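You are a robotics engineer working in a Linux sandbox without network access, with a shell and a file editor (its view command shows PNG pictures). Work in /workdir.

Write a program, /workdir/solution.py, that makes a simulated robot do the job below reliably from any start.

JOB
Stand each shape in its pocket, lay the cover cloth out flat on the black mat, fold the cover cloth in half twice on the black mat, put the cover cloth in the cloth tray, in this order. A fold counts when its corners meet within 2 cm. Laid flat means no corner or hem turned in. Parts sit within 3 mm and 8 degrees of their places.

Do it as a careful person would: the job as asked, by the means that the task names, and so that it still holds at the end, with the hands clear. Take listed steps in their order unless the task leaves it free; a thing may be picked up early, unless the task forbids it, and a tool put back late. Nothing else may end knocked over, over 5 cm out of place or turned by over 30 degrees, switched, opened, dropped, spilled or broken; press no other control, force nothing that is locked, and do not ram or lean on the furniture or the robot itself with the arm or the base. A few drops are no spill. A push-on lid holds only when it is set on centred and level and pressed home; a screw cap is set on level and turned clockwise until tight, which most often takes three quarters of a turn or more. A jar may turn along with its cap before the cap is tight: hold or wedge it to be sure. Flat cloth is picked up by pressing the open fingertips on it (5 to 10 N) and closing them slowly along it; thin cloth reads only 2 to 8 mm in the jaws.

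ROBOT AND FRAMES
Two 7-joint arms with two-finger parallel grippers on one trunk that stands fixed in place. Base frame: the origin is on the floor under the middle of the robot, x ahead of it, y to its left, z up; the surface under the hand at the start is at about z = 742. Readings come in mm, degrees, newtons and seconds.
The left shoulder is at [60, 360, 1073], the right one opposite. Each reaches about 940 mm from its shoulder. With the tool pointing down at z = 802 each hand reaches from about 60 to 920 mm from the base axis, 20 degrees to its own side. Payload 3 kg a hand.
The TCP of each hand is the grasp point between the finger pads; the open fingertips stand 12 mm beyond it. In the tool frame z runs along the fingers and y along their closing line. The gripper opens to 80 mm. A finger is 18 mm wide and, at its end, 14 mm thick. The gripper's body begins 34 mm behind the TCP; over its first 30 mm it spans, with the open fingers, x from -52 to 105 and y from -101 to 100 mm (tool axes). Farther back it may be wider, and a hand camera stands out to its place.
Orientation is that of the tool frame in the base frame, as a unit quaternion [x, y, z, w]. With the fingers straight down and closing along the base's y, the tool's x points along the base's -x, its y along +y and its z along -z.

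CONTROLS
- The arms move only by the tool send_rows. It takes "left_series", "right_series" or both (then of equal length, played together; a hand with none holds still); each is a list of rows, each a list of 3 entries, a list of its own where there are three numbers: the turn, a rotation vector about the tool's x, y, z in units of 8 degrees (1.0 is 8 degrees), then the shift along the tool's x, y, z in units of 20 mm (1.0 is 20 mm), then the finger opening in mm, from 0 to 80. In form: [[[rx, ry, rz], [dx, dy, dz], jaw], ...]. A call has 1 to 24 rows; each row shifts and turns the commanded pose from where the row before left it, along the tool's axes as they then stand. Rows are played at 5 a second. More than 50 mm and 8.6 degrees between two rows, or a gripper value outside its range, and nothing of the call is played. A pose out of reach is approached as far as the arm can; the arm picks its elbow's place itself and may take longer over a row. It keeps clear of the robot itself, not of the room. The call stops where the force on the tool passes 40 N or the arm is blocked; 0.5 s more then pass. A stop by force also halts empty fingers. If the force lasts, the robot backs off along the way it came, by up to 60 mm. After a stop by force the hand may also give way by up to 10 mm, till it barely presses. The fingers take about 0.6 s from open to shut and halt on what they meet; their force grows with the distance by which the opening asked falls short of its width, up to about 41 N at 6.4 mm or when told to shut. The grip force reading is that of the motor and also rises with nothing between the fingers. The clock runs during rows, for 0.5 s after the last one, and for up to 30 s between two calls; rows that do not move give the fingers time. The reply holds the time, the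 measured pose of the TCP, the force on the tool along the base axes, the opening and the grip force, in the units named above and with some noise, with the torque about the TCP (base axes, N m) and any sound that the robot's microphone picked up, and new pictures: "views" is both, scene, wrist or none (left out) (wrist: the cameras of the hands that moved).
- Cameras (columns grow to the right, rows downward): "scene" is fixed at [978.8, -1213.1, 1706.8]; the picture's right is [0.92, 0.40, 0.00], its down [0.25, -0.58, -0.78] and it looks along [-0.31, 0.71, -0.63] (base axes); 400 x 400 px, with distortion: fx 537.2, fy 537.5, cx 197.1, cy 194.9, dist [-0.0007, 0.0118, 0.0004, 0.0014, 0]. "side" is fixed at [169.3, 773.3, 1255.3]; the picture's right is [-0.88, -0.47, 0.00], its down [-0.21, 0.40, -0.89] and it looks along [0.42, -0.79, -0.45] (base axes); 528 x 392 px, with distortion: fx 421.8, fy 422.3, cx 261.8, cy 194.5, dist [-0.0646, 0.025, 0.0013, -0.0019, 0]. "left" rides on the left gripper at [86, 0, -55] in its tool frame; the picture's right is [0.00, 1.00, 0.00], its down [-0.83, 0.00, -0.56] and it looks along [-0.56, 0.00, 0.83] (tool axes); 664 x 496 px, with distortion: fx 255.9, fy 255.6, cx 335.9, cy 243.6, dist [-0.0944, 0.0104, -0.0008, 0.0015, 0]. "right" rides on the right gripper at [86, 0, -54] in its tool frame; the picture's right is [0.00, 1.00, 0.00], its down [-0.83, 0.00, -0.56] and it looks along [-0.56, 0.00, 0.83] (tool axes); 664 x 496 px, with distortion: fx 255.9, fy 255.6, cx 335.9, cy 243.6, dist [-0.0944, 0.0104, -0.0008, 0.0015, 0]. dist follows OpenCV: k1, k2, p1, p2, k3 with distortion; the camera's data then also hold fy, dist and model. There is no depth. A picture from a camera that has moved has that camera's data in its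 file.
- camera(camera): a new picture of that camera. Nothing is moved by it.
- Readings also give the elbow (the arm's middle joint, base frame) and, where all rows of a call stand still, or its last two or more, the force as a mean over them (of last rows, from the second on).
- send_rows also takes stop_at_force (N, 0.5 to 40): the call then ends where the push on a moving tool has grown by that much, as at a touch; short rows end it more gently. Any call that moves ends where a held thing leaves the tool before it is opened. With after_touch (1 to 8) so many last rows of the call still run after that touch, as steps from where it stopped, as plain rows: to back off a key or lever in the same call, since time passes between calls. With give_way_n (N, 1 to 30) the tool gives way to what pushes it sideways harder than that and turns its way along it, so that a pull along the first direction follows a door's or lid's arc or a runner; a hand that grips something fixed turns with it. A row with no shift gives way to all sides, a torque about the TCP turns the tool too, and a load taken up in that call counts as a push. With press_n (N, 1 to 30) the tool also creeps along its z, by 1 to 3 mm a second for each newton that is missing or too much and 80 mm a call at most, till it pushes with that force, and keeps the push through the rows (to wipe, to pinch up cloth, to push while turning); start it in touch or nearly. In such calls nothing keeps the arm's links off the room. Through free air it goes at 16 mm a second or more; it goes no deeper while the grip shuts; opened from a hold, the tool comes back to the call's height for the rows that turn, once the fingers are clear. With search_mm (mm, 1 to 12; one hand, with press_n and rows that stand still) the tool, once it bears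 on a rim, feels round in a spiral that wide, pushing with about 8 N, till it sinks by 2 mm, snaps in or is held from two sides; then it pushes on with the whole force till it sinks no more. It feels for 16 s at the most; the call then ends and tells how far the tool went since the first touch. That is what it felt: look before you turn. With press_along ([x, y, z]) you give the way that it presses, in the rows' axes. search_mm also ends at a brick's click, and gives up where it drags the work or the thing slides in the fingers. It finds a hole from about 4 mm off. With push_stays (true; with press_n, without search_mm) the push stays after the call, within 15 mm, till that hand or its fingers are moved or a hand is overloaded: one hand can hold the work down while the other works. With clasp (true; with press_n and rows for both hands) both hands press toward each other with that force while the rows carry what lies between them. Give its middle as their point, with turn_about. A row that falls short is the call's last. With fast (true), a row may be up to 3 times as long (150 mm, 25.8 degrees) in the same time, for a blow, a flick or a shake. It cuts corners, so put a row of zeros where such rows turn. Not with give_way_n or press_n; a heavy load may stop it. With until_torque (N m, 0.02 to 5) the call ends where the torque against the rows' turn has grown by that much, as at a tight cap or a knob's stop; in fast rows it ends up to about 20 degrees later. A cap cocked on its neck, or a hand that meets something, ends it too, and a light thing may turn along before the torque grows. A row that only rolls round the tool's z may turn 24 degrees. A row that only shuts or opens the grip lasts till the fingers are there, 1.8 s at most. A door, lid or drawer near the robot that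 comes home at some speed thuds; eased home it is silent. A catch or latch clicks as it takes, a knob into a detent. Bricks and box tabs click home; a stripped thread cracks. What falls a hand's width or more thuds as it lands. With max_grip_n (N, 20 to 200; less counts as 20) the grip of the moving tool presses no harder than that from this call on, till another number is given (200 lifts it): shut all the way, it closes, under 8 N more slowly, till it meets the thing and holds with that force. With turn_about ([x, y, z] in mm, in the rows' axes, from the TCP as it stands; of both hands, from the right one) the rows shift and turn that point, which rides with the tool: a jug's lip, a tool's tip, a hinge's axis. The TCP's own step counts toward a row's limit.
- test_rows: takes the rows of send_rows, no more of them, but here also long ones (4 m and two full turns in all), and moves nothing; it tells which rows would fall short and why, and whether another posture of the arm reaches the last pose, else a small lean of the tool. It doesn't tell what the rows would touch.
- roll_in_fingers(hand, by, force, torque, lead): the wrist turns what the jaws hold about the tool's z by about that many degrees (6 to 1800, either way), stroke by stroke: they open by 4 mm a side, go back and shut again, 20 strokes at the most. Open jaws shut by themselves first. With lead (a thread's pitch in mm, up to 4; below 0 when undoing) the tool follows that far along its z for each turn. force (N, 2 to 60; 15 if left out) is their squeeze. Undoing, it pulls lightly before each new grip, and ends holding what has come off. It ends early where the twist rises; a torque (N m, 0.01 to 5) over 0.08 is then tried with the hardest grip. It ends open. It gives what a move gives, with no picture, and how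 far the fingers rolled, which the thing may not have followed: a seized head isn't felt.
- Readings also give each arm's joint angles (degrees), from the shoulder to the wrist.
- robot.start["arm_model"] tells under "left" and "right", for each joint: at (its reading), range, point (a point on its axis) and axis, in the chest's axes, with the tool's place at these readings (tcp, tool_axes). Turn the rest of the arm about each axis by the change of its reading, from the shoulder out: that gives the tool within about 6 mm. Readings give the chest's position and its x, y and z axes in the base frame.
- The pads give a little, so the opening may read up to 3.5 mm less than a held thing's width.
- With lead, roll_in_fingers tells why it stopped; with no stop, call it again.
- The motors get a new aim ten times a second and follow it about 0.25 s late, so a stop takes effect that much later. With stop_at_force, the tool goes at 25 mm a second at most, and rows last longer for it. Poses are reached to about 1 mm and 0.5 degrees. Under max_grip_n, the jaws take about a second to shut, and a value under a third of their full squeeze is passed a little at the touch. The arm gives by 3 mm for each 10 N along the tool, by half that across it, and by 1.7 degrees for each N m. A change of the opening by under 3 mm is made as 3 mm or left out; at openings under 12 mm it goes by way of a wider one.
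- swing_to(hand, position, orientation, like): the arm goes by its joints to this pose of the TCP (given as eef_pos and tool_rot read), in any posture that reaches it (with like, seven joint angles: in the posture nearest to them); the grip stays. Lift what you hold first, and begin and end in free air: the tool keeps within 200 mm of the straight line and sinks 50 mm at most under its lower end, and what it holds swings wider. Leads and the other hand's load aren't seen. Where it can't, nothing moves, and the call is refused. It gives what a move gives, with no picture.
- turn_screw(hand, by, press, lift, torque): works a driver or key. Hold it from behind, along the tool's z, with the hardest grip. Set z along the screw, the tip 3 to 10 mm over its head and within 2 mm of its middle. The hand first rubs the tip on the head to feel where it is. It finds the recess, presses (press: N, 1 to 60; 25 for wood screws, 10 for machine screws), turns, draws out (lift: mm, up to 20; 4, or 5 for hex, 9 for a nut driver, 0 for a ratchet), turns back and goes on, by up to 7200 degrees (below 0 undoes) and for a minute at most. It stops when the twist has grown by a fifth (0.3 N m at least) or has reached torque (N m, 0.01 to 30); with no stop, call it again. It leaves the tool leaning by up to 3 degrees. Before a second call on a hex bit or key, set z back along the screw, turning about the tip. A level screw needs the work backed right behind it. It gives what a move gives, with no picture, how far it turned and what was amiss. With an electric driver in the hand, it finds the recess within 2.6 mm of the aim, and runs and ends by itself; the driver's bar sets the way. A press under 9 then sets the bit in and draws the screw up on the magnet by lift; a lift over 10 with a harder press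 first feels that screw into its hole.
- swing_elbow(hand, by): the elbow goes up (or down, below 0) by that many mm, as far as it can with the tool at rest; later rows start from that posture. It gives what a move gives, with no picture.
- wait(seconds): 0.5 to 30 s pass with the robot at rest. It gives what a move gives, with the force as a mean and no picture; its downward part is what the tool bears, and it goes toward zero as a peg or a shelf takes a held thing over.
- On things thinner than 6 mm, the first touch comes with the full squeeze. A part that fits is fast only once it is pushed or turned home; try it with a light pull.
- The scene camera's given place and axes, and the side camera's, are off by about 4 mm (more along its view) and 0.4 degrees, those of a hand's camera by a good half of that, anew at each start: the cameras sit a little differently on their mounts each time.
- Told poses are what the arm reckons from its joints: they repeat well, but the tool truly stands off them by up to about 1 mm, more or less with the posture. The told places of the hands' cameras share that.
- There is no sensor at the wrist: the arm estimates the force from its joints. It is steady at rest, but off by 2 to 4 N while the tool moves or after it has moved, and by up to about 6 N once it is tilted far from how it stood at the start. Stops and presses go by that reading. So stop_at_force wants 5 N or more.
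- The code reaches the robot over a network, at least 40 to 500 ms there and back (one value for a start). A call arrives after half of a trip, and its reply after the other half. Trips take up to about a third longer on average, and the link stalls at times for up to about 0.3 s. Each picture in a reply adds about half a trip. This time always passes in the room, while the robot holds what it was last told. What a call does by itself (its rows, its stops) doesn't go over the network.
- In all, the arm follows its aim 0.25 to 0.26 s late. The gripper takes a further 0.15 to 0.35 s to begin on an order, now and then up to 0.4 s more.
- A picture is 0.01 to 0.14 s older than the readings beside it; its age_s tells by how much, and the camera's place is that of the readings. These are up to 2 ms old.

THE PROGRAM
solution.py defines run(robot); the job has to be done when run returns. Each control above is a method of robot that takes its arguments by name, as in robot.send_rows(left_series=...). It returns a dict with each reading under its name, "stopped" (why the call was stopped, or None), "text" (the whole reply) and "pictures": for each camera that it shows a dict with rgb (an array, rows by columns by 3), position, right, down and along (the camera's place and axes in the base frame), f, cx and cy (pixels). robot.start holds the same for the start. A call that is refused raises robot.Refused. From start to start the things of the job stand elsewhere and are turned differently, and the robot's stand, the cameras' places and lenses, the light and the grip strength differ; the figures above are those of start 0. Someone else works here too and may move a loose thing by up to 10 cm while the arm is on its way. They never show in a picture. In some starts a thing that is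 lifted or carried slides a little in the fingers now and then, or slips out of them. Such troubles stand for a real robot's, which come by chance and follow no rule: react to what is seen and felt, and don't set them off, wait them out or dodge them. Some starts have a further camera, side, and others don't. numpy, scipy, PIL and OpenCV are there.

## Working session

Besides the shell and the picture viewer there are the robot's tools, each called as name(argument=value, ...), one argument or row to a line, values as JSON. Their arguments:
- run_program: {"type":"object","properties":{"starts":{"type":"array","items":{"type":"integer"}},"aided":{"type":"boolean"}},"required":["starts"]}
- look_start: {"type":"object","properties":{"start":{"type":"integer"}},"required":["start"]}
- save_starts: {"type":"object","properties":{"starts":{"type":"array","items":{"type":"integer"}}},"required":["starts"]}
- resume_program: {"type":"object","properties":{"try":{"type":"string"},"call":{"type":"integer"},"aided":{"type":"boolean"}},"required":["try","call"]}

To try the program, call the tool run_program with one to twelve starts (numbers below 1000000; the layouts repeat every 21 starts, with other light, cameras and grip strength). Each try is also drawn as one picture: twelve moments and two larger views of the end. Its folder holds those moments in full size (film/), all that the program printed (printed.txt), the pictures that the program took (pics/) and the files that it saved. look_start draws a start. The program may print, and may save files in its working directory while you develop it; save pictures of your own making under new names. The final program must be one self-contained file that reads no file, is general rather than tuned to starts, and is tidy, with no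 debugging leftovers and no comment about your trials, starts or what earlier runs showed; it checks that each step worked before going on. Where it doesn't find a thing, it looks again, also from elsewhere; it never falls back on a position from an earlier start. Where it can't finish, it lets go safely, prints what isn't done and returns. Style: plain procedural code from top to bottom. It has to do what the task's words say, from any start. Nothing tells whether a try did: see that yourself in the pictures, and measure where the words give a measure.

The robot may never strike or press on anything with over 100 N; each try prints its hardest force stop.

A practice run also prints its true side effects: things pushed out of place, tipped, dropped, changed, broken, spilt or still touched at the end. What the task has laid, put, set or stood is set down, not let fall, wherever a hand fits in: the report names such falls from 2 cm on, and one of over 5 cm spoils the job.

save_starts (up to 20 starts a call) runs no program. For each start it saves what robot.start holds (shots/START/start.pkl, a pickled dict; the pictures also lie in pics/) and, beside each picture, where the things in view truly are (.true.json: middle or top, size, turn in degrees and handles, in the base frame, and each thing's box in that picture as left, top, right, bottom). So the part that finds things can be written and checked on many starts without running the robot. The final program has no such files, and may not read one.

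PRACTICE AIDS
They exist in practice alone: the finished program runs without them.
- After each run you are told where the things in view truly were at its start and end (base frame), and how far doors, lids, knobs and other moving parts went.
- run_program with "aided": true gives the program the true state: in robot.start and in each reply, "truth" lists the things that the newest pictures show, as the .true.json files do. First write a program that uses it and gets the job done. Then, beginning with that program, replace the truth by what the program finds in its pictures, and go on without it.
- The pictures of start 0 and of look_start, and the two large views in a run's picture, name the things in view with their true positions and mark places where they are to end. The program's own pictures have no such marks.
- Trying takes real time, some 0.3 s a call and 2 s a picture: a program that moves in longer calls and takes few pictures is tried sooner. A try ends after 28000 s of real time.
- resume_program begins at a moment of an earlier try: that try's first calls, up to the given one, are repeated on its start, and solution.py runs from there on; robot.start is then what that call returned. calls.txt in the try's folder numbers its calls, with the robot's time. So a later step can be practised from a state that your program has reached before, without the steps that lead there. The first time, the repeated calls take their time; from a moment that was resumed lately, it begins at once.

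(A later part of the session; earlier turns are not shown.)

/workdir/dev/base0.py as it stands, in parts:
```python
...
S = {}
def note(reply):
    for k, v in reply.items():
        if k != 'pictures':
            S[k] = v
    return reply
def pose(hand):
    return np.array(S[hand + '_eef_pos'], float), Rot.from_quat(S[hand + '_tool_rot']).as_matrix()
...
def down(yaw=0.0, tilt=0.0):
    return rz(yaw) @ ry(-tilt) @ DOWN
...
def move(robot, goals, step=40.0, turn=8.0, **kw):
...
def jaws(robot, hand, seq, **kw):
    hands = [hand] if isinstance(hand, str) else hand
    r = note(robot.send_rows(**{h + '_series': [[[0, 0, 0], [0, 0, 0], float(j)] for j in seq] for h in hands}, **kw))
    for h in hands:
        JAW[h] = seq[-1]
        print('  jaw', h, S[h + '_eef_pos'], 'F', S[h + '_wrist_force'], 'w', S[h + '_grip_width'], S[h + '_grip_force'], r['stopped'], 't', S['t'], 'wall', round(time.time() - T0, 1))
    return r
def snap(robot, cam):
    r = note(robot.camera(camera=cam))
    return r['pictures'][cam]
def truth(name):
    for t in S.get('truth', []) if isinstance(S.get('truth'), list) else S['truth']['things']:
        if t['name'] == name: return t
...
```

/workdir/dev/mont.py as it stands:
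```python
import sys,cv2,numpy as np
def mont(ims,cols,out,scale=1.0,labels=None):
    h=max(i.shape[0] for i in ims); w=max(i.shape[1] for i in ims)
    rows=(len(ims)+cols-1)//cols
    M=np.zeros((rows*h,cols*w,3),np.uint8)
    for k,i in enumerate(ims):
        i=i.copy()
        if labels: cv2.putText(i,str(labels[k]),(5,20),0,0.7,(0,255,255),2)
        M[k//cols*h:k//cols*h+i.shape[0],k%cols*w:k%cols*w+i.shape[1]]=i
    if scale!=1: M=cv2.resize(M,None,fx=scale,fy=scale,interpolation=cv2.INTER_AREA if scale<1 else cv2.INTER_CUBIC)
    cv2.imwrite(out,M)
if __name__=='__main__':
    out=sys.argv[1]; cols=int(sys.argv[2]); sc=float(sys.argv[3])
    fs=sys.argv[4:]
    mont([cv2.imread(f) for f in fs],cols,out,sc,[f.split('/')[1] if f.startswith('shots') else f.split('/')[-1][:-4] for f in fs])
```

View /workdir/runs/003_start2/film.png

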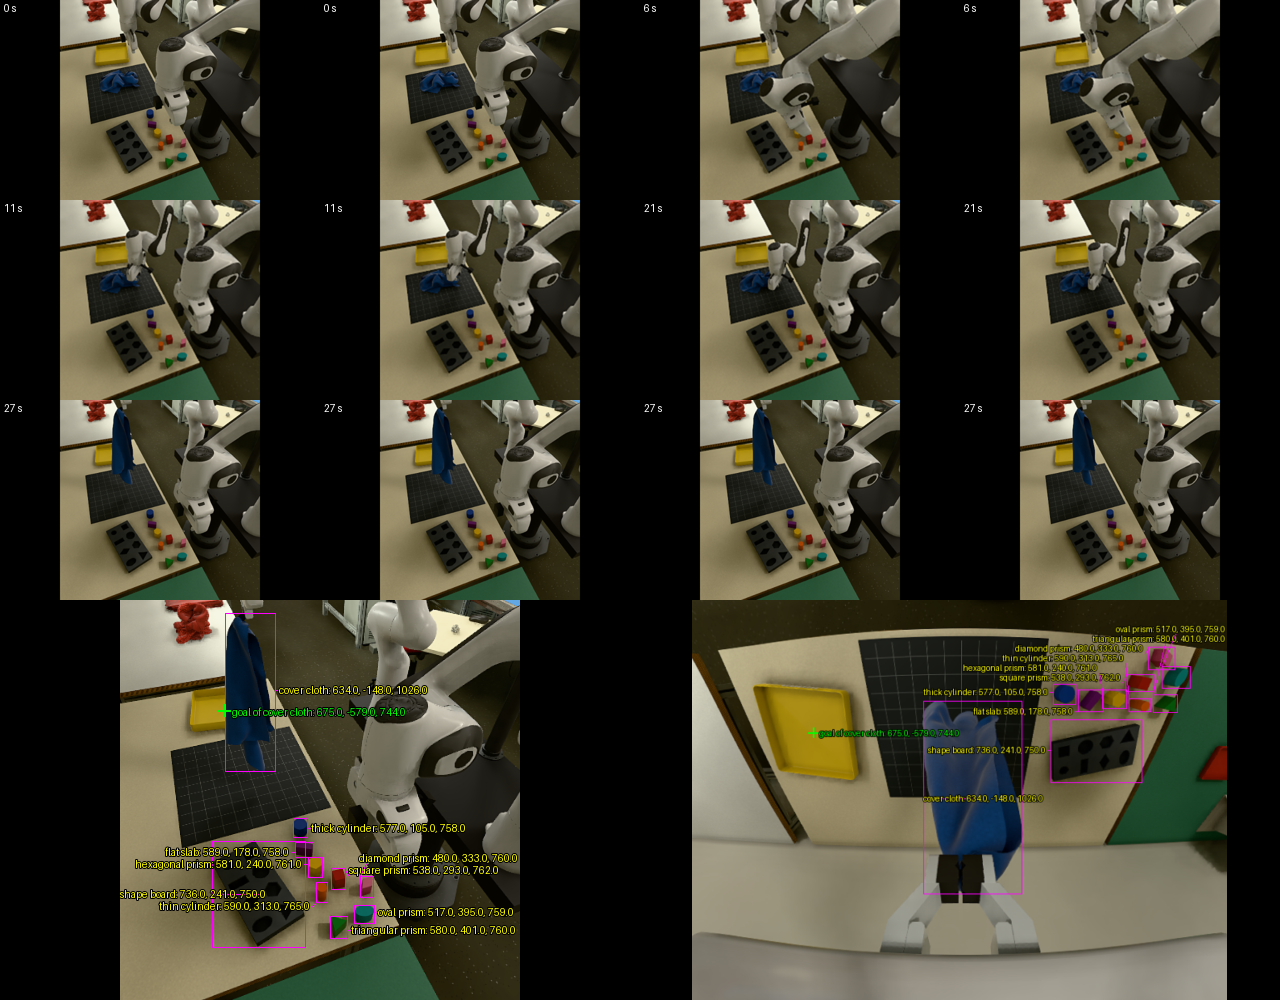

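View /workdir/out/m1.png

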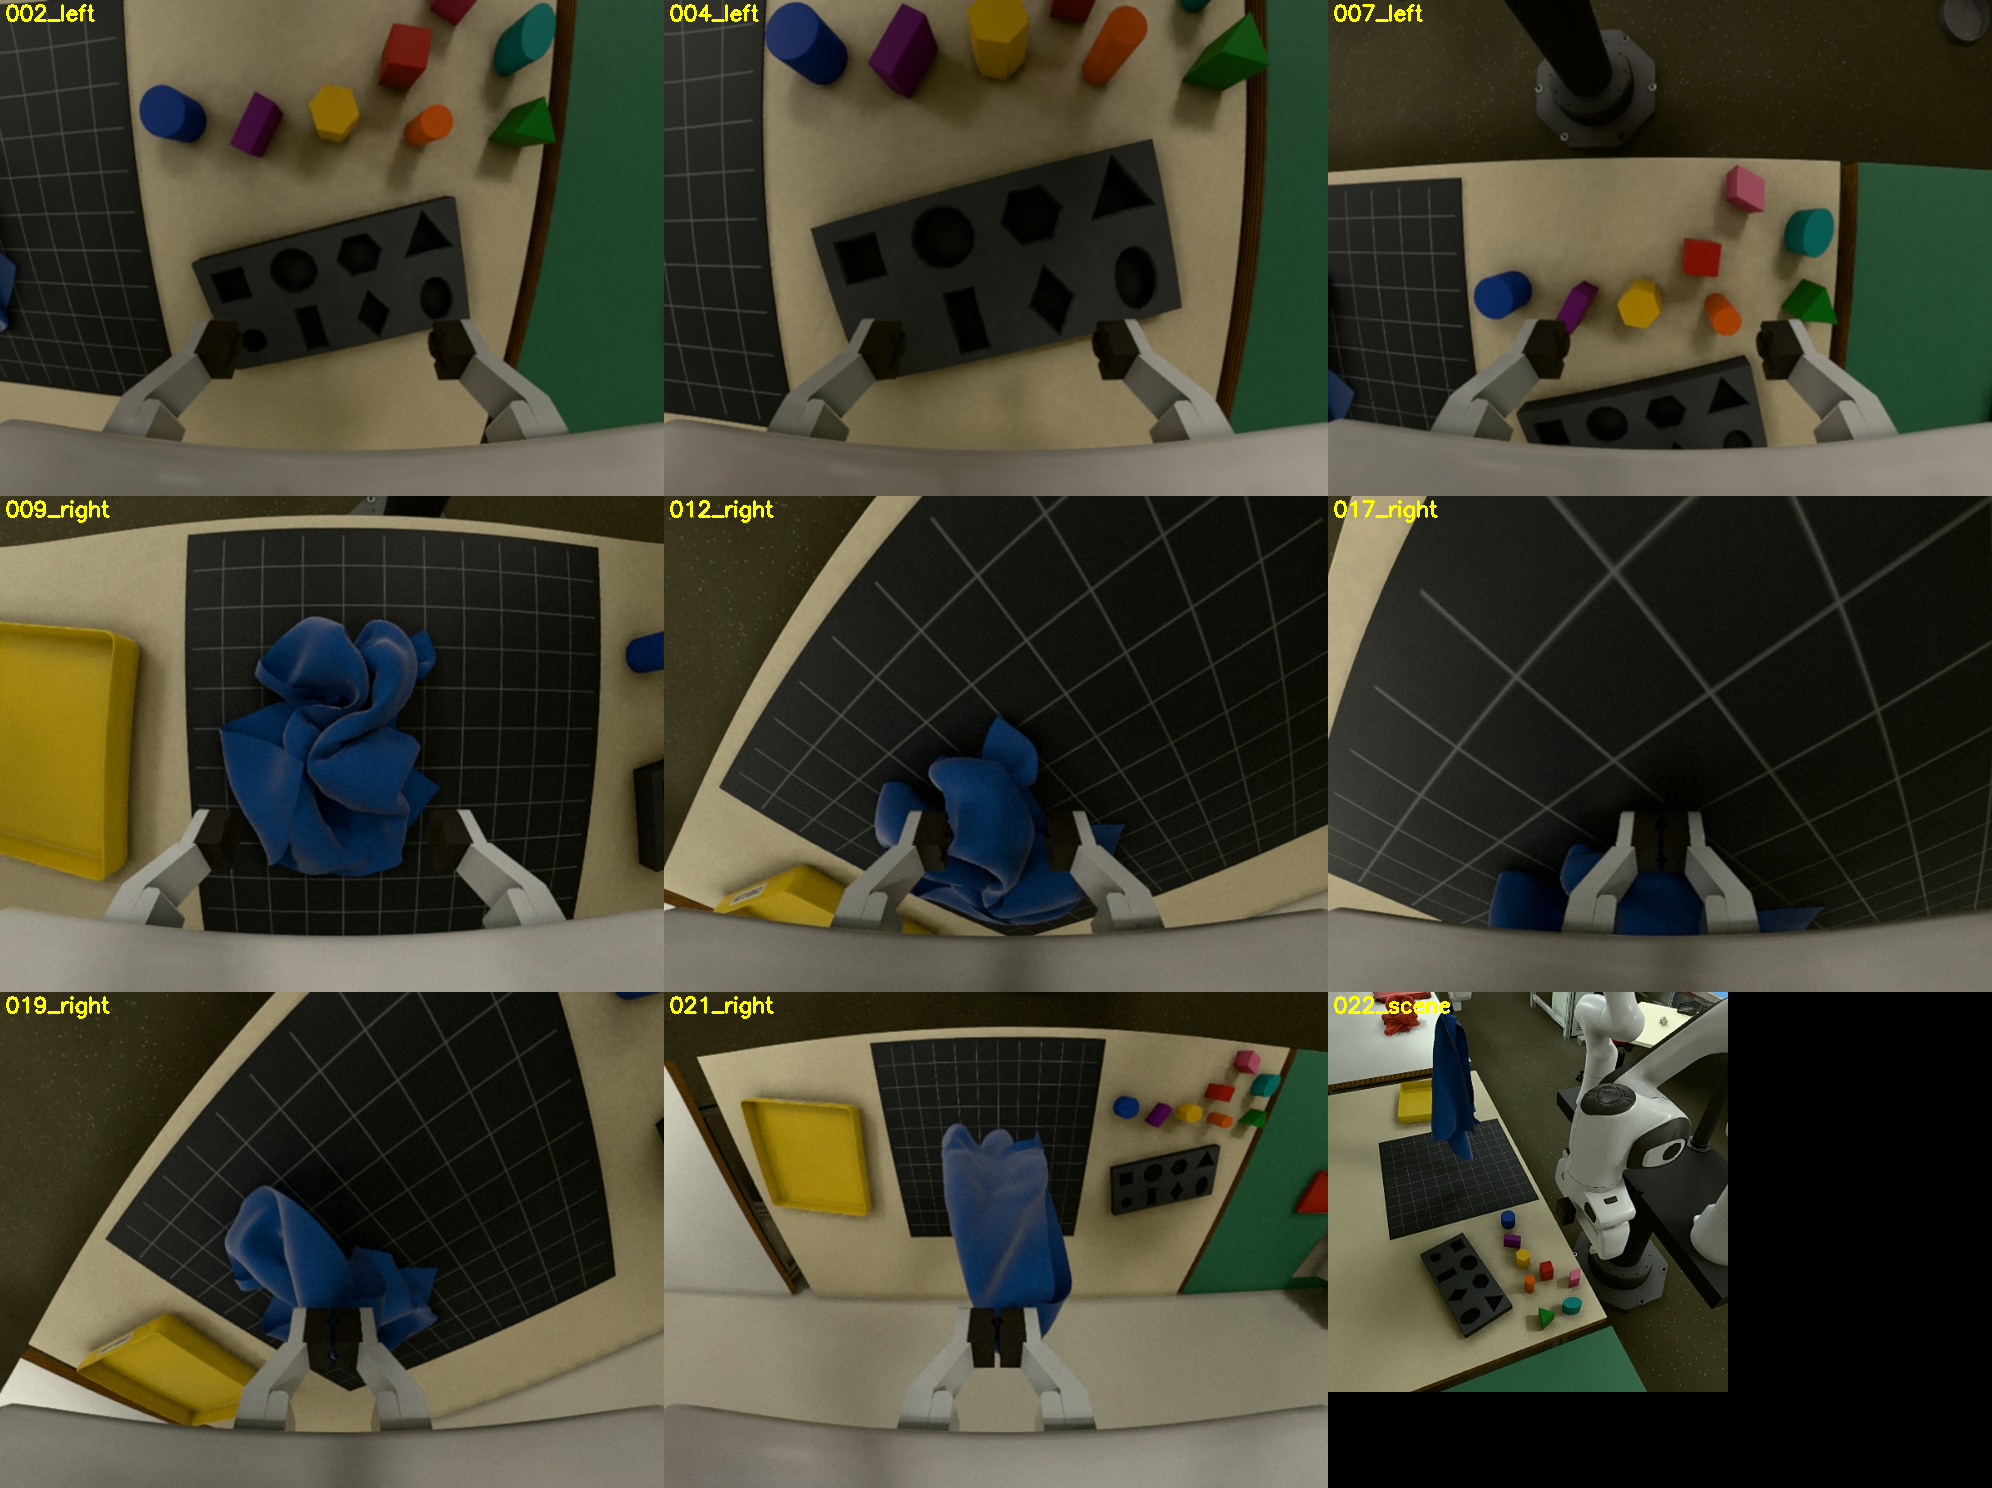

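```bash
cd /workdir; cat > dev/e2.py <<'E'
def cl(tag=''):
    c = truth('cover cloth')
    if c: print('CLOTH', tag, [[int(v) for v in k] for k in c['own_corners']], c['lies_open'], c['top_z'], {k: v for k, v in c.items() if k not in ('name', 'own_corners', 'lies_open', 'top_z', 'centre', 'corners')})
    return c
def yaw_for(hand, yaw, p):
    sh = 360 if hand == 'left' else -360
    mid = np.degrees(np.arctan2(p[1] - sh, p[0] - 60)) + (-45 if hand == 'left' else 45)
    return mid + np.clip((yaw - mid + 180) % 360 - 180, -150, 150)
YAW = {'left': 0, 'right': 0}
def goto(robot, goals, **kw):
    """goals: hand -> (pos, yaw, lean vector (deg, toward x,y), jaw)"""
    big = max(abs(g[1] - YAW[h]) for h, g in goals.items())
    parts = 2 if big > 150 else 1
    for k in range(1, parts + 1):
        gg = {}
        for h, g in goals.items():
            f = 1.0 / (parts - k + 1)
            p = pose(h)[0]
            YAW[h] += (g[1] - YAW[h]) * f
            lean = np.array(g[2] if len(g) > 2 and g[2] is not None else (0, 0), float)
            gg[h] = (p + (np.array(g[0]) - p) * f, Rot.from_rotvec([lean[1], -lean[0], 0], degrees=True).as_matrix() @ down(YAW[h]), g[3] if len(g) > 3 else None)
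        r = move(robot, gg, **kw)
    return r
def pinch(robot, hand, k, d, inset=12, w=40):
    g = np.array(k[:2]) + inset * d
    yaw = yaw_for(hand, np.degrees(np.arctan2(d[1], d[0])), g)
    goto(robot, {hand: ([g[0], g[1], 850], yaw, None, w)})
    goto(robot, {hand: ([g[0], g[1], 762], yaw)})
    jaws(robot, hand, [w, w, w, w / 2, 0], press_n=6)
def run(robot):
    note(robot.start)
    c = cl('start'); m = np.array(truth('black mat')['top'])
    print(robot.test_rows(left_series=[[[0, 0, 0], [-20, 0, 10], 80]]))
    cc = np.array(c['centre']); K = np.array(c['own_corners'])
    un = lambda v: v / np.linalg.norm(v)
    goto(robot, {'left': ([500, 300, 1000], 0)})
    pinch(robot, 'right', K[0], un(cc[:2] - K[0, :2]))
    goto(robot, {'right': ([K[0, 0], K[0, 1], 850], YAW['right'])})
    goto(robot, {'right': ([K[0, 0] - 70, K[0, 1] - 70, 880], 20, (0, 25))})
    snap(robot, 'right'); c = cl('one'); K = np.array(c['own_corners'])
    pinch(robot, 'left', K[3], un(cc[:2] - K[3, :2]))
    goto(robot, {'left': ([K[3, 0], K[3, 1], 880], YAW['left'])})
    y = m[1] + 20
    goto(robot, {'left': ([m[0], y + 125, 1150], -60, (0, -15)), 'right': ([m[0], y - 125, 1150], 60, (0, 15))}, step=30)
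    snap(robot, 'right'); snap(robot, 'scene'); cl('up')
    goto(robot, {'left': ([m[0], y + 175, 1150], -60, (0, -15)), 'right': ([m[0], y - 175, 1150], 60, (0, 15))}, step=2.5, stop_at_force=5)
    print(S['text'])
    snap(robot, 'right'); snap(robot, 'scene'); cl('taut')
    h = (pose('left')[0][1] - pose('right')[0][1]) / 2 - 4
    xf = m[0] - 30 + 165
    goto(robot, {'left': ([xf + 30, y + h, 1090], -45, (35, -10)), 'right': ([xf + 30, y - h, 1090], 45, (35, 10))}, step=25)
    snap(robot, 'scene'); cl('far')
    goto(robot, {'left': ([xf - 150, y + h, 930], -45, (15, -5)), 'right': ([xf - 150, y - h, 930], 45, (15, 5))}, step=25)
    snap(robot, 'scene'); cl('half')
    goto(robot, {'left': ([xf - 322, y + h, 762], -45), 'right': ([xf - 322, y - h, 762], 45)}, step=25)
    snap(robot, 'scene'); cl('down')
    jaws(robot, ['left', 'right'], [40])
    goto(robot, {'left': ([xf - 332, y + h + 10, 830], -45), 'right': ([xf - 332, y - h - 10, 830], 45)}, step=25)
    goto(robot, {'left': ([450, 300, 1000], 0), 'right': ([m[0] - 30, y, 980], 0, (-20, 0), 80)})
    snap(robot, 'right'); cl('end')
E
cat dev/base0.py dev/e2.py > solution.py
```

```text
(no output)
```

run_program(
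  starts=[2,4,5],
  aided=true,
)

```text
start 2: the program ran to its end; ended at 45 s after 28 calls; force stops 0; side effects: none; picture: runs/004_start2/film.png
truly, at the start (base frame, mm): shape board middle [736.0, 241.0, 750.0], turned 104.0 degrees; square prism middle [538.0, 293.0, 762.0], turned 84.0 degrees; thick cylinder middle [577.0, 105.0, 758.0], turned 131.0 degrees; hexagonal prism middle [581.0, 240.0, 761.0], turned -102.0 degrees; triangular prism middle [580.0, 401.0, 760.0], turned 83.0 degrees; thin cylinder middle [590.0, 313.0, 765.0], turned -20.0 degrees; flat slab middle [589.0, 178.0, 758.0], turned -120.0 degrees; diamond prism middle [480.0, 333.0, 760.0], turned 120.0 degrees; oval prism middle [517.0, 395.0, 759.0], turned 76.0 degrees; cover cloth middle [670.0, -238.0, 763.0], its own corners [[564.0, -150.0, 746.0], [592.0, -306.0, 743.0], [686.0, -263.0, 796.0], [719.0, -133.0, 745.0]], 29% lying open; black mat top [680.0, -170.0, 742.0], turned -90.0 degrees; cloth tray top [675.0, -579.0, 744.0], turned -98.0 degrees; cloth tray middle [675.0, -579.0, 757.0], turned -98.0 degrees
truly, at the end (base frame, mm): shape board middle [736.0, 241.0, 750.0], turned 104.0 degrees; square prism middle [538.0, 293.0, 762.0], turned 84.0 degrees; thick cylinder middle [577.0, 105.0, 758.0], turned 131.0 degrees; hexagonal prism middle [581.0, 240.0, 761.0], turned -102.0 degrees; triangular prism middle [580.0, 401.0, 760.0], turned 83.0 degrees; thin cylinder middle [590.0, 313.0, 765.0], turned -20.0 degrees; flat slab middle [589.0, 178.0, 758.0], turned -120.0 degrees; diamond prism middle [480.0, 333.0, 760.0], turned 120.0 degrees; oval prism middle [517.0, 395.0, 759.0], turned 76.0 degrees; cover cloth middle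 [714.0, -302.0, 757.0], its own corners [[480.0, -311.0, 744.0], [812.0, -308.0, 749.0], [663.0, -211.0, 743.0], [795.0, -303.0, 750.0]], 26% lying open; black mat top [680.0, -170.0, 742.0], turned -90.0 degrees; cloth tray top [675.0, -579.0, 744.0], turned -98.0 degrees
.498, 0.858, -0.113, 0.063]
left_wrist_force: [-2.6, -0.3, -0.7]
left_wrist_torque: [0.01, -0.25, 0.15]
left_grip_width: 0.9
left_grip_force: 0.1
left_joint angles: [7.3, 25.1, 23.3, 76.9, 3.7, 72.9, -33.1]
left_elbow: [257.1, 301.9, 1327.1]
right_eef_pos: [680.9, -322.2, 1150.3]
right_tool_rot: [-0.495, 0.859, 0.112, 0.066]
right_wrist_force: [-0.5, 1.8, 0.1]
right_wrist_torque: [-0.17, 0.1, 0.02]
right_grip_width: 2.2
right_grip_force: 5.0
right_joint angles: [-20.9, 11.5, 22.2, 93.8, 11.0, 75.4, -61.8]
right_elbow: [199.9, -379.9, 1366.9]
left joints allow a turn about the tool's z of: [190.0, -160.0]
right joints allow a turn about the tool's z of: [180.0, -150.0]
chest position: [-0.1, 0.0, 1073.0]
chest axes: [[1.0, 0.0, 0.0001], [0.0, 1.0, 0.0], [-0.0001, 0.0, 1.0]]
stopped in row 21 (left hand): the held thing left the tool; the commanded pose is now the measured one
CLOTH taut [[678, -327, 1146], [731, -487, 872], [665, -196, 743], [718, -325, 802]] 0.13 1150.0 {}
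  mv left [ 845.   19. 1090.] err [-0.2  0.1  1.1] F [-1.8, 0.5, -0.4] w 0.0 t 33.9 wall 127.1
  mv right [ 845. -319. 1090.] err [-0.7  0.6  0.9] F [-0.4, 0.2, 1.1] w 2.2 t 33.9 wall 127.1
CLOTH far [[842, -323, 1085], [888, -307, 760], [664, -225, 743], [803, -297, 758]] 0.16 1094.0 {}
  mv left [665.  19. 930.] err [ 0.   0.3 -0.7] F [-1.9, -0.9, -1.6] w 0.0 t 36.9 wall 139.4
  mv right [ 665. -319.  930.] err [ 0.  -0.2 -0.4] F [0.1, -0.1, 1.0] w 2.2 t 36.9 wall 139.4
CLOTH half [[662, -324, 926], [887, -307, 755], [664, -224, 743], [811, -298, 743]] 0.2 929.0 {}
  mv left [493.  19. 762.] err [0.1 0.9 0.3] F [-1.2, -0.5, -0.1] w 0.0 t 39.9 wall 154.7
  mv right [ 493. -319.  762.] err [-0.5 -0.2 -0.1] F [0.4, 2.1, -1.8] w 2.2 t 39.9 wall 154.7
CLOTH down [[488, -324, 759], [811, -307, 749], [663, -211, 743], [794, -303, 750]] 0.26 796.0 {}
  jaw left [493.2, 19.8, 762.4] F [-1.5, -0.6, 0.0] w 40.0 0.1 None t 41.2 wall 159.7
  jaw right [492.8, -319.3, 762.2] F [0.0, 1.9, -1.9] w 40.0 0.0 None t 41.2 wall 159.7
  mv left [483.  29. 830.] err [ 0.2 -0.3 -0.3] F [-1.9, -1.5, -0.7] w 40.0 t 42.6 wall 161.4
  mv right [ 483. -329.  830.] err [-0.4  0.3  0.3] F [-1.3, 0.6, -0.7] w 40.0 t 42.6 wall 161.5
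  mv left [ 450.  300. 1000.] err [-0.6 -0.5  0.7] F [-1.8, -2.0, -0.9] w 40.0 t 45.0 wall 163.2
  mv right [ 650. -150.  980.] err [-0.3  0.9 -0.4] F [0.8, 1.9, -1.6] w 80.1 t 45.0 wall 163.2
CLOTH end [[480, -311, 744], [812, -308, 749], [663, -211, 743], [795, -303, 750]] 0.26 796.0 {}

start 4: the program ran to its end; ended at 45 s after 28 calls; force stops 0; side effects: none; picture: runs/004_start4/film.png
truly, at the start (base frame, mm): shape board middle [776.0, 224.0, 751.0], turned -78.0 degrees; square prism middle [557.0, 443.0, 762.0], turned 117.0 degrees; thick cylinder middle [495.0, 468.0, 758.0], turned 71.0 degrees; hexagonal prism middle [462.0, 387.0, 761.0], turned 28.0 degrees; triangular prism middle [579.0, 207.0, 760.0], turned 153.0 degrees; thin cylinder middle [520.0, 244.0, 765.0], turned 76.0 degrees; flat slab middle [574.0, 278.0, 758.0], turned 119.0 degrees; diamond prism middle [653.0, 262.0, 760.0], turned 177.0 degrees; oval prism middle [528.0, 356.0, 759.0], turned -115.0 degrees; cover cloth middle [628.0, -87.0, 763.0], its own corners [[503.0, -56.0, 743.0], [588.0, -166.0, 743.0], [630.0, -120.0, 788.0], [655.0, 22.0, 743.0]], 25% lying open; black mat top [630.0, -70.0, 742.0], turned -90.0 degrees; cloth tray top [579.0, -492.0, 744.0], turned -82.0 degrees; cloth tray middle [579.0, -492.0, 757.0], turned -82.0 degrees
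truly, at the end (base frame, mm): shape board middle [776.0, 224.0, 751.0], turned -78.0 degrees; square prism middle [557.0, 443.0, 762.0], turned 117.0 degrees; thick cylinder middle [495.0, 468.0, 758.0], turned 71.0 degrees; hexagonal prism middle [462.0, 387.0, 761.0], turned 28.0 degrees; triangular prism middle [579.0, 207.0, 760.0], turned 153.0 degrees; thin cylinder middle [520.0, 244.0, 765.0], turned 76.0 degrees; flat slab middle [574.0, 278.0, 758.0], turned 119.0 degrees; diamond prism middle [653.0, 262.0, 760.0], turned 177.0 degrees; oval prism middle [528.0, 356.0, 759.0], turned -115.0 degrees; cover cloth middle [661.0, -217.0, 755.0], its own corners [[432.0, -230.0, 743.0], [749.0, -184.0, 763.0], [750.0, -229.0, 743.0], [690.0, -128.0, 743.0]], 29% lying open; black mat top [630.0, -70.0, 742.0], turned -90.0 degrees; cloth tray top [579.0, -492.0, 744.0], turned -82.0 degrees
.5, 0.1] w 2.7 t 30.7 wall 109.8
t: 30.7
left_eef_pos: [628.9, 123.6, 1150.2]
left_tool_rot: [0.496, 0.858, -0.114, 0.063]
left_wrist_force: [0.6, -0.7, 0.0]
left_wrist_torque: [-0.12, -0.09, -0.31]
left_grip_width: 0.0
left_grip_force: 22.1
left_joint angles: [-1.3, 7.3, 21.1, 100.0, 12.4, 68.8, -44.5]
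left_elbow: [177.0, 333.0, 1376.9]
right_eef_pos: [629.8, -224.9, 1150.9]
right_tool_rot: [-0.499, 0.857, 0.111, 0.065]
right_wrist_force: [-0.3, 0.5, 0.1]
right_wrist_torque: [-0.16, 0.03, -0.19]
right_grip_width: 2.7
right_grip_force: 6.6
right_joint angles: [-10.7, 2.7, 20.1, 104.8, 14.5, 70.7, -55.6]
right_elbow: [155.9, -348.8, 1385.1]
left joints allow a turn about the tool's z of: [160.0, -160.0]
right joints allow a turn about the tool's z of: [170.0, -150.0]
chest position: [-0.1, -0.2, 1073.0]
chest axes: [[1.0, 0.0, 0.0], [0.0, 1.0, 0.0], [0.0, 0.0, 1.0]]
CLOTH taut [[627, -226, 1138], [601, -217, 849], [724, -249, 752], [577, -228, 853]] 0.1 1162.0 {}
  mv left [ 795.   120.2 1090. ] err [0.6 0.2 0.2] F [-0.9, -0.5, 0.3] w 0.0 t 33.6 wall 124.0
  mv right [ 795.  -220.2 1090. ] err [ 0.1 -0.9 -0.6] F [-0.8, -1.4, 0.6] w 2.7 t 33.6 wall 124.0
CLOTH far [[799, -222, 1077], [833, -182, 795], [779, -229, 743], [769, -157, 798]] 0.11 1104.0 {}
  mv left [615.  120.2 930. ] err [ 0.   1.  -0.6] F [-0.1, -0.6, 0.5] w 0.0 t 36.5 wall 135.9
  mv right [ 615.  -220.2  930. ] err [0.7 0.2 0.2] F [1.5, -1.5, 1.3] w 2.7 t 36.5 wall 135.9
CLOTH half [[615, -223, 917], [809, -189, 757], [779, -229, 743], [764, -148, 743]] 0.2 942.0 {}
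  mv left [443.  120.2 762. ] err [-1.4  0.2  1. ] F [-1.2, -0.5, 0.4] w 0.0 t 39.4 wall 151.0
  mv right [ 443.  -220.2  762. ] err [-0.4  0.8 -0.3] F [1.0, -0.3, 2.6] w 2.7 t 39.4 wall 151.0
CLOTH down [[439, -223, 749], [748, -184, 763], [750, -229, 743], [690, -128, 743]] 0.29 783.0 {}
  jaw left [442.0, 120.5, 763.1] F [-0.5, 0.3, 0.5] w 40.2 0.0 None t 41.1 wall 157.0
  jaw right [442.9, -219.6, 761.8] F [1.0, -0.7, 2.4] w 39.8 0.0 None t 41.1 wall 157.0
  mv left [433.  130.2 830. ] err [-0.5 -0.2 -0.9] F [1.3, 0.5, -1.0] w 40.2 t 42.3 wall 158.0
  mv right [ 433.  -230.2  830. ] err [-0.6 -0.2 -0.7] F [-0.1, 0.3, -1.4] w 39.8 t 42.3 wall 158.0
  mv left [ 450.  300. 1000.] err [1.  0.8 0.2] F [0.4, -0.7, 0.2] w 40.2 t 44.7 wall 160.0
  mv right [600. -50. 980.] err [ 0.1 -0.2  0.3] F [-2.0, 0.3, -2.5] w 79.6 t 44.7 wall 160.1
CLOTH end [[432, -230, 743], [749, -184, 763], [750, -229, 743], [690, -128, 743]] 0.29 783.0 {}

start 5: the program ran to its end; ended at 52 s after 28 calls; force stops 0; side effects: none; picture: runs/004_start5/film.png
truly, at the start (base frame, mm): shape board middle [726.0, 286.0, 750.0], turned -138.0 degrees; square prism middle [538.0, 350.0, 762.0], turned 6.0 degrees; thick cylinder middle [480.0, 256.0, 758.0], turned -84.0 degrees; hexagonal prism middle [514.0, 175.0, 761.0], turned 121.0 degrees; triangular prism middle [444.0, 339.0, 760.0], turned -114.0 degrees; thin cylinder middle [558.0, 244.0, 765.0], turned 81.0 degrees; flat slab middle [442.0, 179.0, 758.0], turned -108.0 degrees; diamond prism middle [512.0, 408.0, 760.0], turned -23.0 degrees; oval prism middle [674.0, 461.0, 759.0], turned -97.0 degrees; cover cloth middle [652.0, -38.0, 763.0], its own corners [[544.0, 43.0, 750.0], [596.0, -104.0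, 743.0], [652.0, -55.0, 793.0], [719.0, 68.0, 743.0]], 28% lying open; black mat top [630.0, -70.0, 742.0], turned -90.0 degrees; cloth tray top [572.0, -492.0, 744.0], turned -102.0 degrees; cloth tray middle [572.0, -492.0, 757.0], turned -102.0 degrees
truly, at the end (base frame, mm): shape board middle [726.0, 286.0, 750.0], turned -138.0 degrees; square prism middle [538.0, 350.0, 762.0], turned 6.0 degrees; thick cylinder middle [480.0, 256.0, 758.0], turned -84.0 degrees; hexagonal prism middle [514.0, 175.0, 761.0], turned 121.0 degrees; triangular prism middle [444.0, 339.0, 760.0], turned -114.0 degrees; thin cylinder middle [558.0, 244.0, 765.0], turned 81.0 degrees; flat slab middle [442.0, 179.0, 758.0], turned -108.0 degrees; diamond prism middle [512.0, 408.0, 760.0], turned -23.0 degrees; oval prism middle [674.0, 461.0, 759.0], turned -97.0 degrees; cover cloth middle [592.0, 1.0, 746.0], its own corners [[424.0, -197.0, 743.0], [786.0, -146.0, 763.0], [718.0, 146.0, 749.0], [506.0, 74.0, 743.0]], 82% lying open; black mat top [630.0, -70.0, 742.0], turned -90.0 degrees; cloth tray top [572.0, -492.0, 744.0], turned -102.0 degrees
: [0.9, -2.6, 0.3]
left_wrist_torque: [0.02, 0.15, 0.06]
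left_grip_width: 2.2
left_grip_force: 6.5
left_joint angles: [2.5, 7.8, 17.7, 99.4, 12.8, 68.7, -44.2]
left_elbow: [178.9, 330.0, 1375.1]
right_eef_pos: [631.7, -218.3, 1149.6]
right_tool_rot: [-0.497, 0.858, 0.115, 0.066]
right_wrist_force: [-0.9, 2.0, 4.7]
right_wrist_torque: [0.0, -0.03, -0.01]
right_grip_width: 1.8
right_grip_force: 7.0
right_joint angles: [-37.8, 4.7, 48.9, 104.4, 12.1, 70.0, -53.2]
right_elbow: [161.0, -360.0, 1384.1]
left joints allow a turn about the tool's z of: [160.0, -160.0]
right joints allow a turn about the tool's z of: [170.0, -200.0]
chest position: [0.0, 0.0, 1073.2]
chest axes: [[1.0, 0.0, 0.0], [0.0, 1.0, 0.0], [0.0, 0.0, 1.0]]
stopped in row 21 (left hand): the force on the tool changed by as much as was asked; the commanded pose now lies on the row's line, as far along as the tool got
CLOTH taut [[630, -217, 1131], [668, -166, 820], [612, 104, 817], [642, 64, 1086]] 0.1 1150.0 {}
  mv left [ 795.   113.9 1090. ] err [-0.1 -0.7  0. ] F [-0.5, -2.2, 1.7] w 2.3 t 40.9 wall 148.0
  mv right [ 795.  -213.8 1090. ] err [0.1 0.1 0.3] F [0.7, 2.3, 3.9] w 2.0 t 40.9 wall 148.0
CLOTH far [[803, -215, 1073], [857, -171, 773], [801, 131, 765], [828, 63, 1034]] 0.14 1097.0 {}
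  mv left [615.  113.9 930. ] err [ 0.1  0.7 -0.7] F [-0.6, -3.2, -0.1] w 2.5 t 43.7 wall 158.5
  mv right [ 615.  -213.8  930. ] err [-0.2  0.1 -1.4] F [0.2, 1.1, 3.2] w 2.0 t 43.7 wall 158.5
CLOTH half [[616, -215, 910], [813, -179, 760], [766, 124, 744], [646, 71, 864]] 0.48 928.0 {}
  mv left [443.  113.9 762. ] err [-0.6  0.1  0.9] F [1.1, -1.8, 0.8] w 2.5 t 46.5 wall 168.6
  mv right [ 443.  -213.8  762. ] err [-0.1  0.3  1. ] F [1.4, 2.1, 2.9] w 1.8 t 46.5 wall 168.6
CLOTH down [[440, -217, 745], [790, -145, 764], [718, 146, 748], [508, 75, 743]] 0.79 772.0 {}
  jaw left [442.9, 114.6, 762.8] F [0.5, 0.2, 0.1] w 39.6 0.0 None t 47.9 wall 173.0
  jaw right [443.3, -214.0, 762.6] F [0.5, 0.5, 2.8] w 39.8 0.0 None t 47.9 wall 173.0
  mv left [433.  123.9 830. ] err [-0.3  0.1 -0.2] F [0.9, 0.8, 0.6] w 39.6 t 49.3 wall 175.2
  mv right [ 433.  -223.8  830. ] err [-0.6 -0.4  0.1] F [-0.3, 1.2, 0.4] w 39.8 t 49.3 wall 175.2
  mv left [ 450.  300. 1000.] err [-0.1 -0.4  0.5] F [-1.3, -0.4, 0.0] w 39.6 t 51.5 wall 177.5
  mv right [600. -50. 980.] err [ 0.9 -0.6 -1.1] F [0.2, -1.2, 1.6] w 79.7 t 51.5 wall 177.5
CLOTH end [[424, -197, 743], [786, -146, 763], [718, 146, 749], [506, 74, 743]] 0.82 772.0 {}
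```

```bash
cd /workdir; ls runs
```

```text
003_start2
004_start2
004_start4
004_start5
```

```bash
cd /workdir; for s in 2 4 5; do echo == $s; grep -E "mv|jaw|CLOTH|stopped|row" runs/004_start$s/printed.txt | head -24 | cut -c1-330 | sed 's/ wall.*//' | grep -v "err.*w 40.0" ; done | head -64; python3 dev/mont.py out/m1.png 4 0.8 $(ls runs/004_start5/pics/*.png | grep -v 000_ | head -12)
```

```text
== 2
CLOTH start [[564, -150, 746], [592, -306, 743], [686, -263, 796], [719, -133, 745]] 0.29 807.0 {}
{'stopped': None, 'text': 'left hand would fall short: row 1 (row 1: the arm is stretched; short by 111.0 mm and 0.0 degrees; no clear posture reaches the last pose from here)', 'left hand would fall short': 'row 1 (row 1: the arm is stretched; short by 111.0 mm and 0.0 degrees; no clear posture reaches the last pose from here)'
  mv left [ 500.  300. 1000.] err [-0.3  0.1  0. ] F [-1.2, -0.3, -2.8] w 80.1 t 1.3
  jaw right [574.4, -156.7, 755.8] F [-0.3, -0.1, 5.7] w 2.2 5.4 None t 11.0
  mv right [ 564. -150.  850.] err [-0.2 -0.2 -4. ] F [-0.1, 1.8, -0.9] w 2.2 t 12.2
  mv right [ 494. -220.  880.] err [-1.2  0.6  0.8] F [-1.5, 2.4, -1.0] w 2.2 t 14.6
CLOTH one [[486, -221, 877], [581, -313, 743], [660, -267, 772], [686, -125, 744]] 0.34 892.0 {}
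  jaw left [685.7, -138.2, 756.2] F [-1.8, -0.7, 6.7] w 6.6 19.6 None t 22.2
  mv left [ 686. -125.  880.] err [-1.4  1.7 -5. ] F [-1.1, -2.7, -1.4] w 2.2 t 23.6
  mv left [ 680.  -25. 1150.] err [ 2.3 -0.2  0.4] F [-2.0, -0.3, -1.6] w 2.2 t 26.6
  mv right [ 680. -275. 1150.] err [-0.9 -0.8  0.9] F [-0.9, 2.0, -0.1] w 2.2 t 26.6
CLOTH up [[676, -281, 1146], [708, -217, 815], [700, -57, 865], [673, -24, 1049]] 0.14 1152.0 {}
stopped stopped in row 21 (left hand): the held thing left the tool; the commanded pose is now the measured one
  mv left [ 680.   25. 1150.] err [ 0.3 -1.2 -0.4] F [-2.6, -0.3, -0.7] w 0.9 t 31.3
  mv right [ 680. -325. 1150.] err [0.9 2.8 0.3] F [-0.5, 1.8, 0.1] w 2.2 t 31.3
stopped in row 21 (left hand): the held thing left the tool; the commanded pose is now the measured one
CLOTH taut [[678, -327, 1146], [731, -487, 872], [665, -196, 743], [718, -325, 802]] 0.13 1150.0 {}
  mv left [ 845.   19. 1090.] err [-0.2  0.1  1.1] F [-1.8, 0.5, -0.4] w 0.0 t 33.9
  mv right [ 845. -319. 1090.] err [-0.7  0.6  0.9] F [-0.4, 0.2, 1.1] w 2.2 t 33.9
CLOTH far [[842, -323, 1085], [888, -307, 760], [664, -225, 743], [803, -297, 758]] 0.16 1094.0 {}
== 4
CLOTH start [[503, -56, 743], [588, -166, 743], [630, -120, 788], [655, 22, 743]] 0.25 813.0 {}
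{'stopped': None, 'text': 'left hand would fall short: row 1 (row 1: the arm is stretched; short by 84.0 mm and 0.0 degrees; no clear posture reaches the last pose from here)', 'left hand would fall short': 'row 1 (row 1: the arm is stretched; short by 84.0 mm and 0.0 degrees; no clear posture reaches the last pose from here)', 
  mv left [ 500.  300. 1000.] err [ 0.1  0.4 -0.5] F [0.7, 0.2, 0.9] w 80.0 t 1.2
  mv right [514.6 -58.9 850. ] err [-0.  -0.5 -0.2] F [-1.6, -0.3, 1.2] w 40.2 t 2.8
  mv right [514.6 -58.9 762. ] err [0.3 0.2 0.5] F [-0.1, 0.6, -0.4] w 40.2 t 4.1
  jaw right [515.0, -58.1, 754.7] F [-0.9, 0.6, 5.4] w 2.7 6.7 None t 10.9
  mv right [503. -56. 850.] err [ 0.  -0.4 -1.8] F [0.2, 0.3, 0.1] w 2.7 t 12.2
  mv right [ 433. -126.  880.] err [ 0.7 -0.6 -0.3] F [-0.7, 0.3, -0.4] w 2.7 t 14.1
CLOTH one [[428, -123, 867], [578, -189, 743], [612, -143, 774], [606, 21, 743]] 0.31 890.0 {}
  mv left [608.4   9.2 850. ] err [-0.1  0.2 -0.1] F [0.9, -2.1, 0.3] w 40.2 t 17.2
  mv left [608.4   9.2 762. ] err [ 0.7 -0.5  0.3] F [0.4, -0.7, -0.4] w 40.2 t 18.4
  jaw left [609.4, 8.5, 755.4] F [0.5, -0.3, 6.5] w 0.0 21.5 None t 20.9
  mv left [606.  21. 880.] err [-0.3  1.  -2.7] F [0.6, -0.3, 0.0] w 0.0 t 22.4
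  mv left [ 630.   75. 1150.] err [ 2.3  0.5 -0.5] F [0.8, -0.7, -0.7] w 0.0 t 25.4
  mv right [ 630. -175. 1150.] err [-1.3  0.1  1.3] F [-1.1, -0.6, -1.6] w 2.7 t 25.4
CLOTH up [[626, -176, 1137], [581, -170, 855], [712, -229, 751], [567, -158, 854]] 0.11 1162.0 {}
  mv left [ 630.  125. 1150.] err [-1.1 -1.4  0.2] F [0.6, -0.7, 0.0] w 0.0 t 30.7
  mv right [ 630. -225. 1150.] err [-0.2  0.1  0.9] F [-0.3, 0.5, 0.1] w 2.7 t 30.7
CLOTH taut [[627, -226, 1138], [601, -217, 849], [724, -249, 752], [577, -228, 853]] 0.1 1162.0 {}
  mv left [ 795.   120.2 1090. ] err [0.6 0.2 0.2] F [-0.9, -0.5, 0.3] w 0.0 t 33.6
  mv right [ 795.  -220.2 1090. ] err [ 0.1 -0.9 -0.6] F [-0.8, -1.4, 0.6] w 2.7 t 33.6
CLOTH far [[799, -222, 1077], [833, -182, 795], [779, -229, 743], [769, -157, 798]] 0.11 1104.0 {}
  mv left [615.  120.2 930. ] err [ 0.   1.  -0.6] F [-0.1, -0.6, 0.5] w 0.0 t 36.5
  mv right [ 615.  -220.2  930. ] err [0.7 0.2 0.2] F [1.5, -1.5, 1.3] w 2.7 t 36.5
== 5
CLOTH start [[544, 43, 750], [596, -104, 743], [652, -55, 793], [719, 68, 743]] 0.28 809.0 {}
{'stopped': None, 'text': 'left hand would fall short: row 1 (row 1: the arm is stretched; short by 29.0 mm and 0.0 degrees; no clear posture reaches the last pose from here; it does with the tool turned by [0.0, -30.0, 0.0] degrees about the base axes)', 'left hand would fall short': 'row 1 (row 1: the arm is stretched; short b
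  mv left [ 500.  300. 1000.] err [-0.2  0.7 -0.5] F [0.1, -0.1, 1.5] w 79.9 t 1.3
  jaw right [553.8, 37.6, 755.8] F [0.5, -0.9, 5.4] w 1.8 6.2 None t 13.1
  mv right [544.  43. 850.] err [-0.4 -0.1 -2.9] F [-0.6, -0.6, 2.9] w 1.8 t 14.3
  mv right [474. -27. 880.] err [0.1 0.4 1.5] F [2.4, -0.5, 4.4] w 1.8 t 16.7
CLOTH one [[467, -25, 868], [596, -104, 743], [653, -53, 783], [722, 69, 743]] 0.31 880.0 {}
  jaw left [715.9, 59.6, 755.7] F [0.9, -0.3, 5.4] w 2.3 7.1 None t 28.9
  mv left [722.  69. 880.] err [-0.7  0.2 -4. ] F [0.5, 0.2, -0.6] w 2.2 t 30.3
  mv left [ 630.   75. 1150.] err [-0.6 -0.7  0.6] F [0.3, 1.1, 0.0] w 2.2 t 33.4
  mv right [ 630. -175. 1150.] err [-0.8 -0.8 -0.4] F [-0.5, 0.5, 2.6] w 1.8 t 33.4
CLOTH up [[626, -179, 1134], [667, -171, 823], [617, 87, 820], [641, 39, 1085]] 0.17 1152.0 {}
stopped stopped in row 21 (left hand): the force on the tool changed by as much as was asked; the commanded pose now lies on the row's line, as far along as the tool got
  mv left [ 630.  125. 1150.] err [ 0.8 -7.6  0. ] F [0.9, -2.6, 0.3] w 2.2 t 38.4
  mv right [ 630. -225. 1150.] err [ 1.7  6.7 -0.4] F [-0.9, 2.0, 4.7] w 1.8 t 38.4
stopped in row 21 (left hand): the force on the tool changed by as much as was asked; the commanded pose now lies on the row's line, as far along as the tool got
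CLOTH taut [[630, -217, 1131], [668, -166, 820], [612, 104, 817], [642, 64, 1086]] 0.1 1150.0 {}
```

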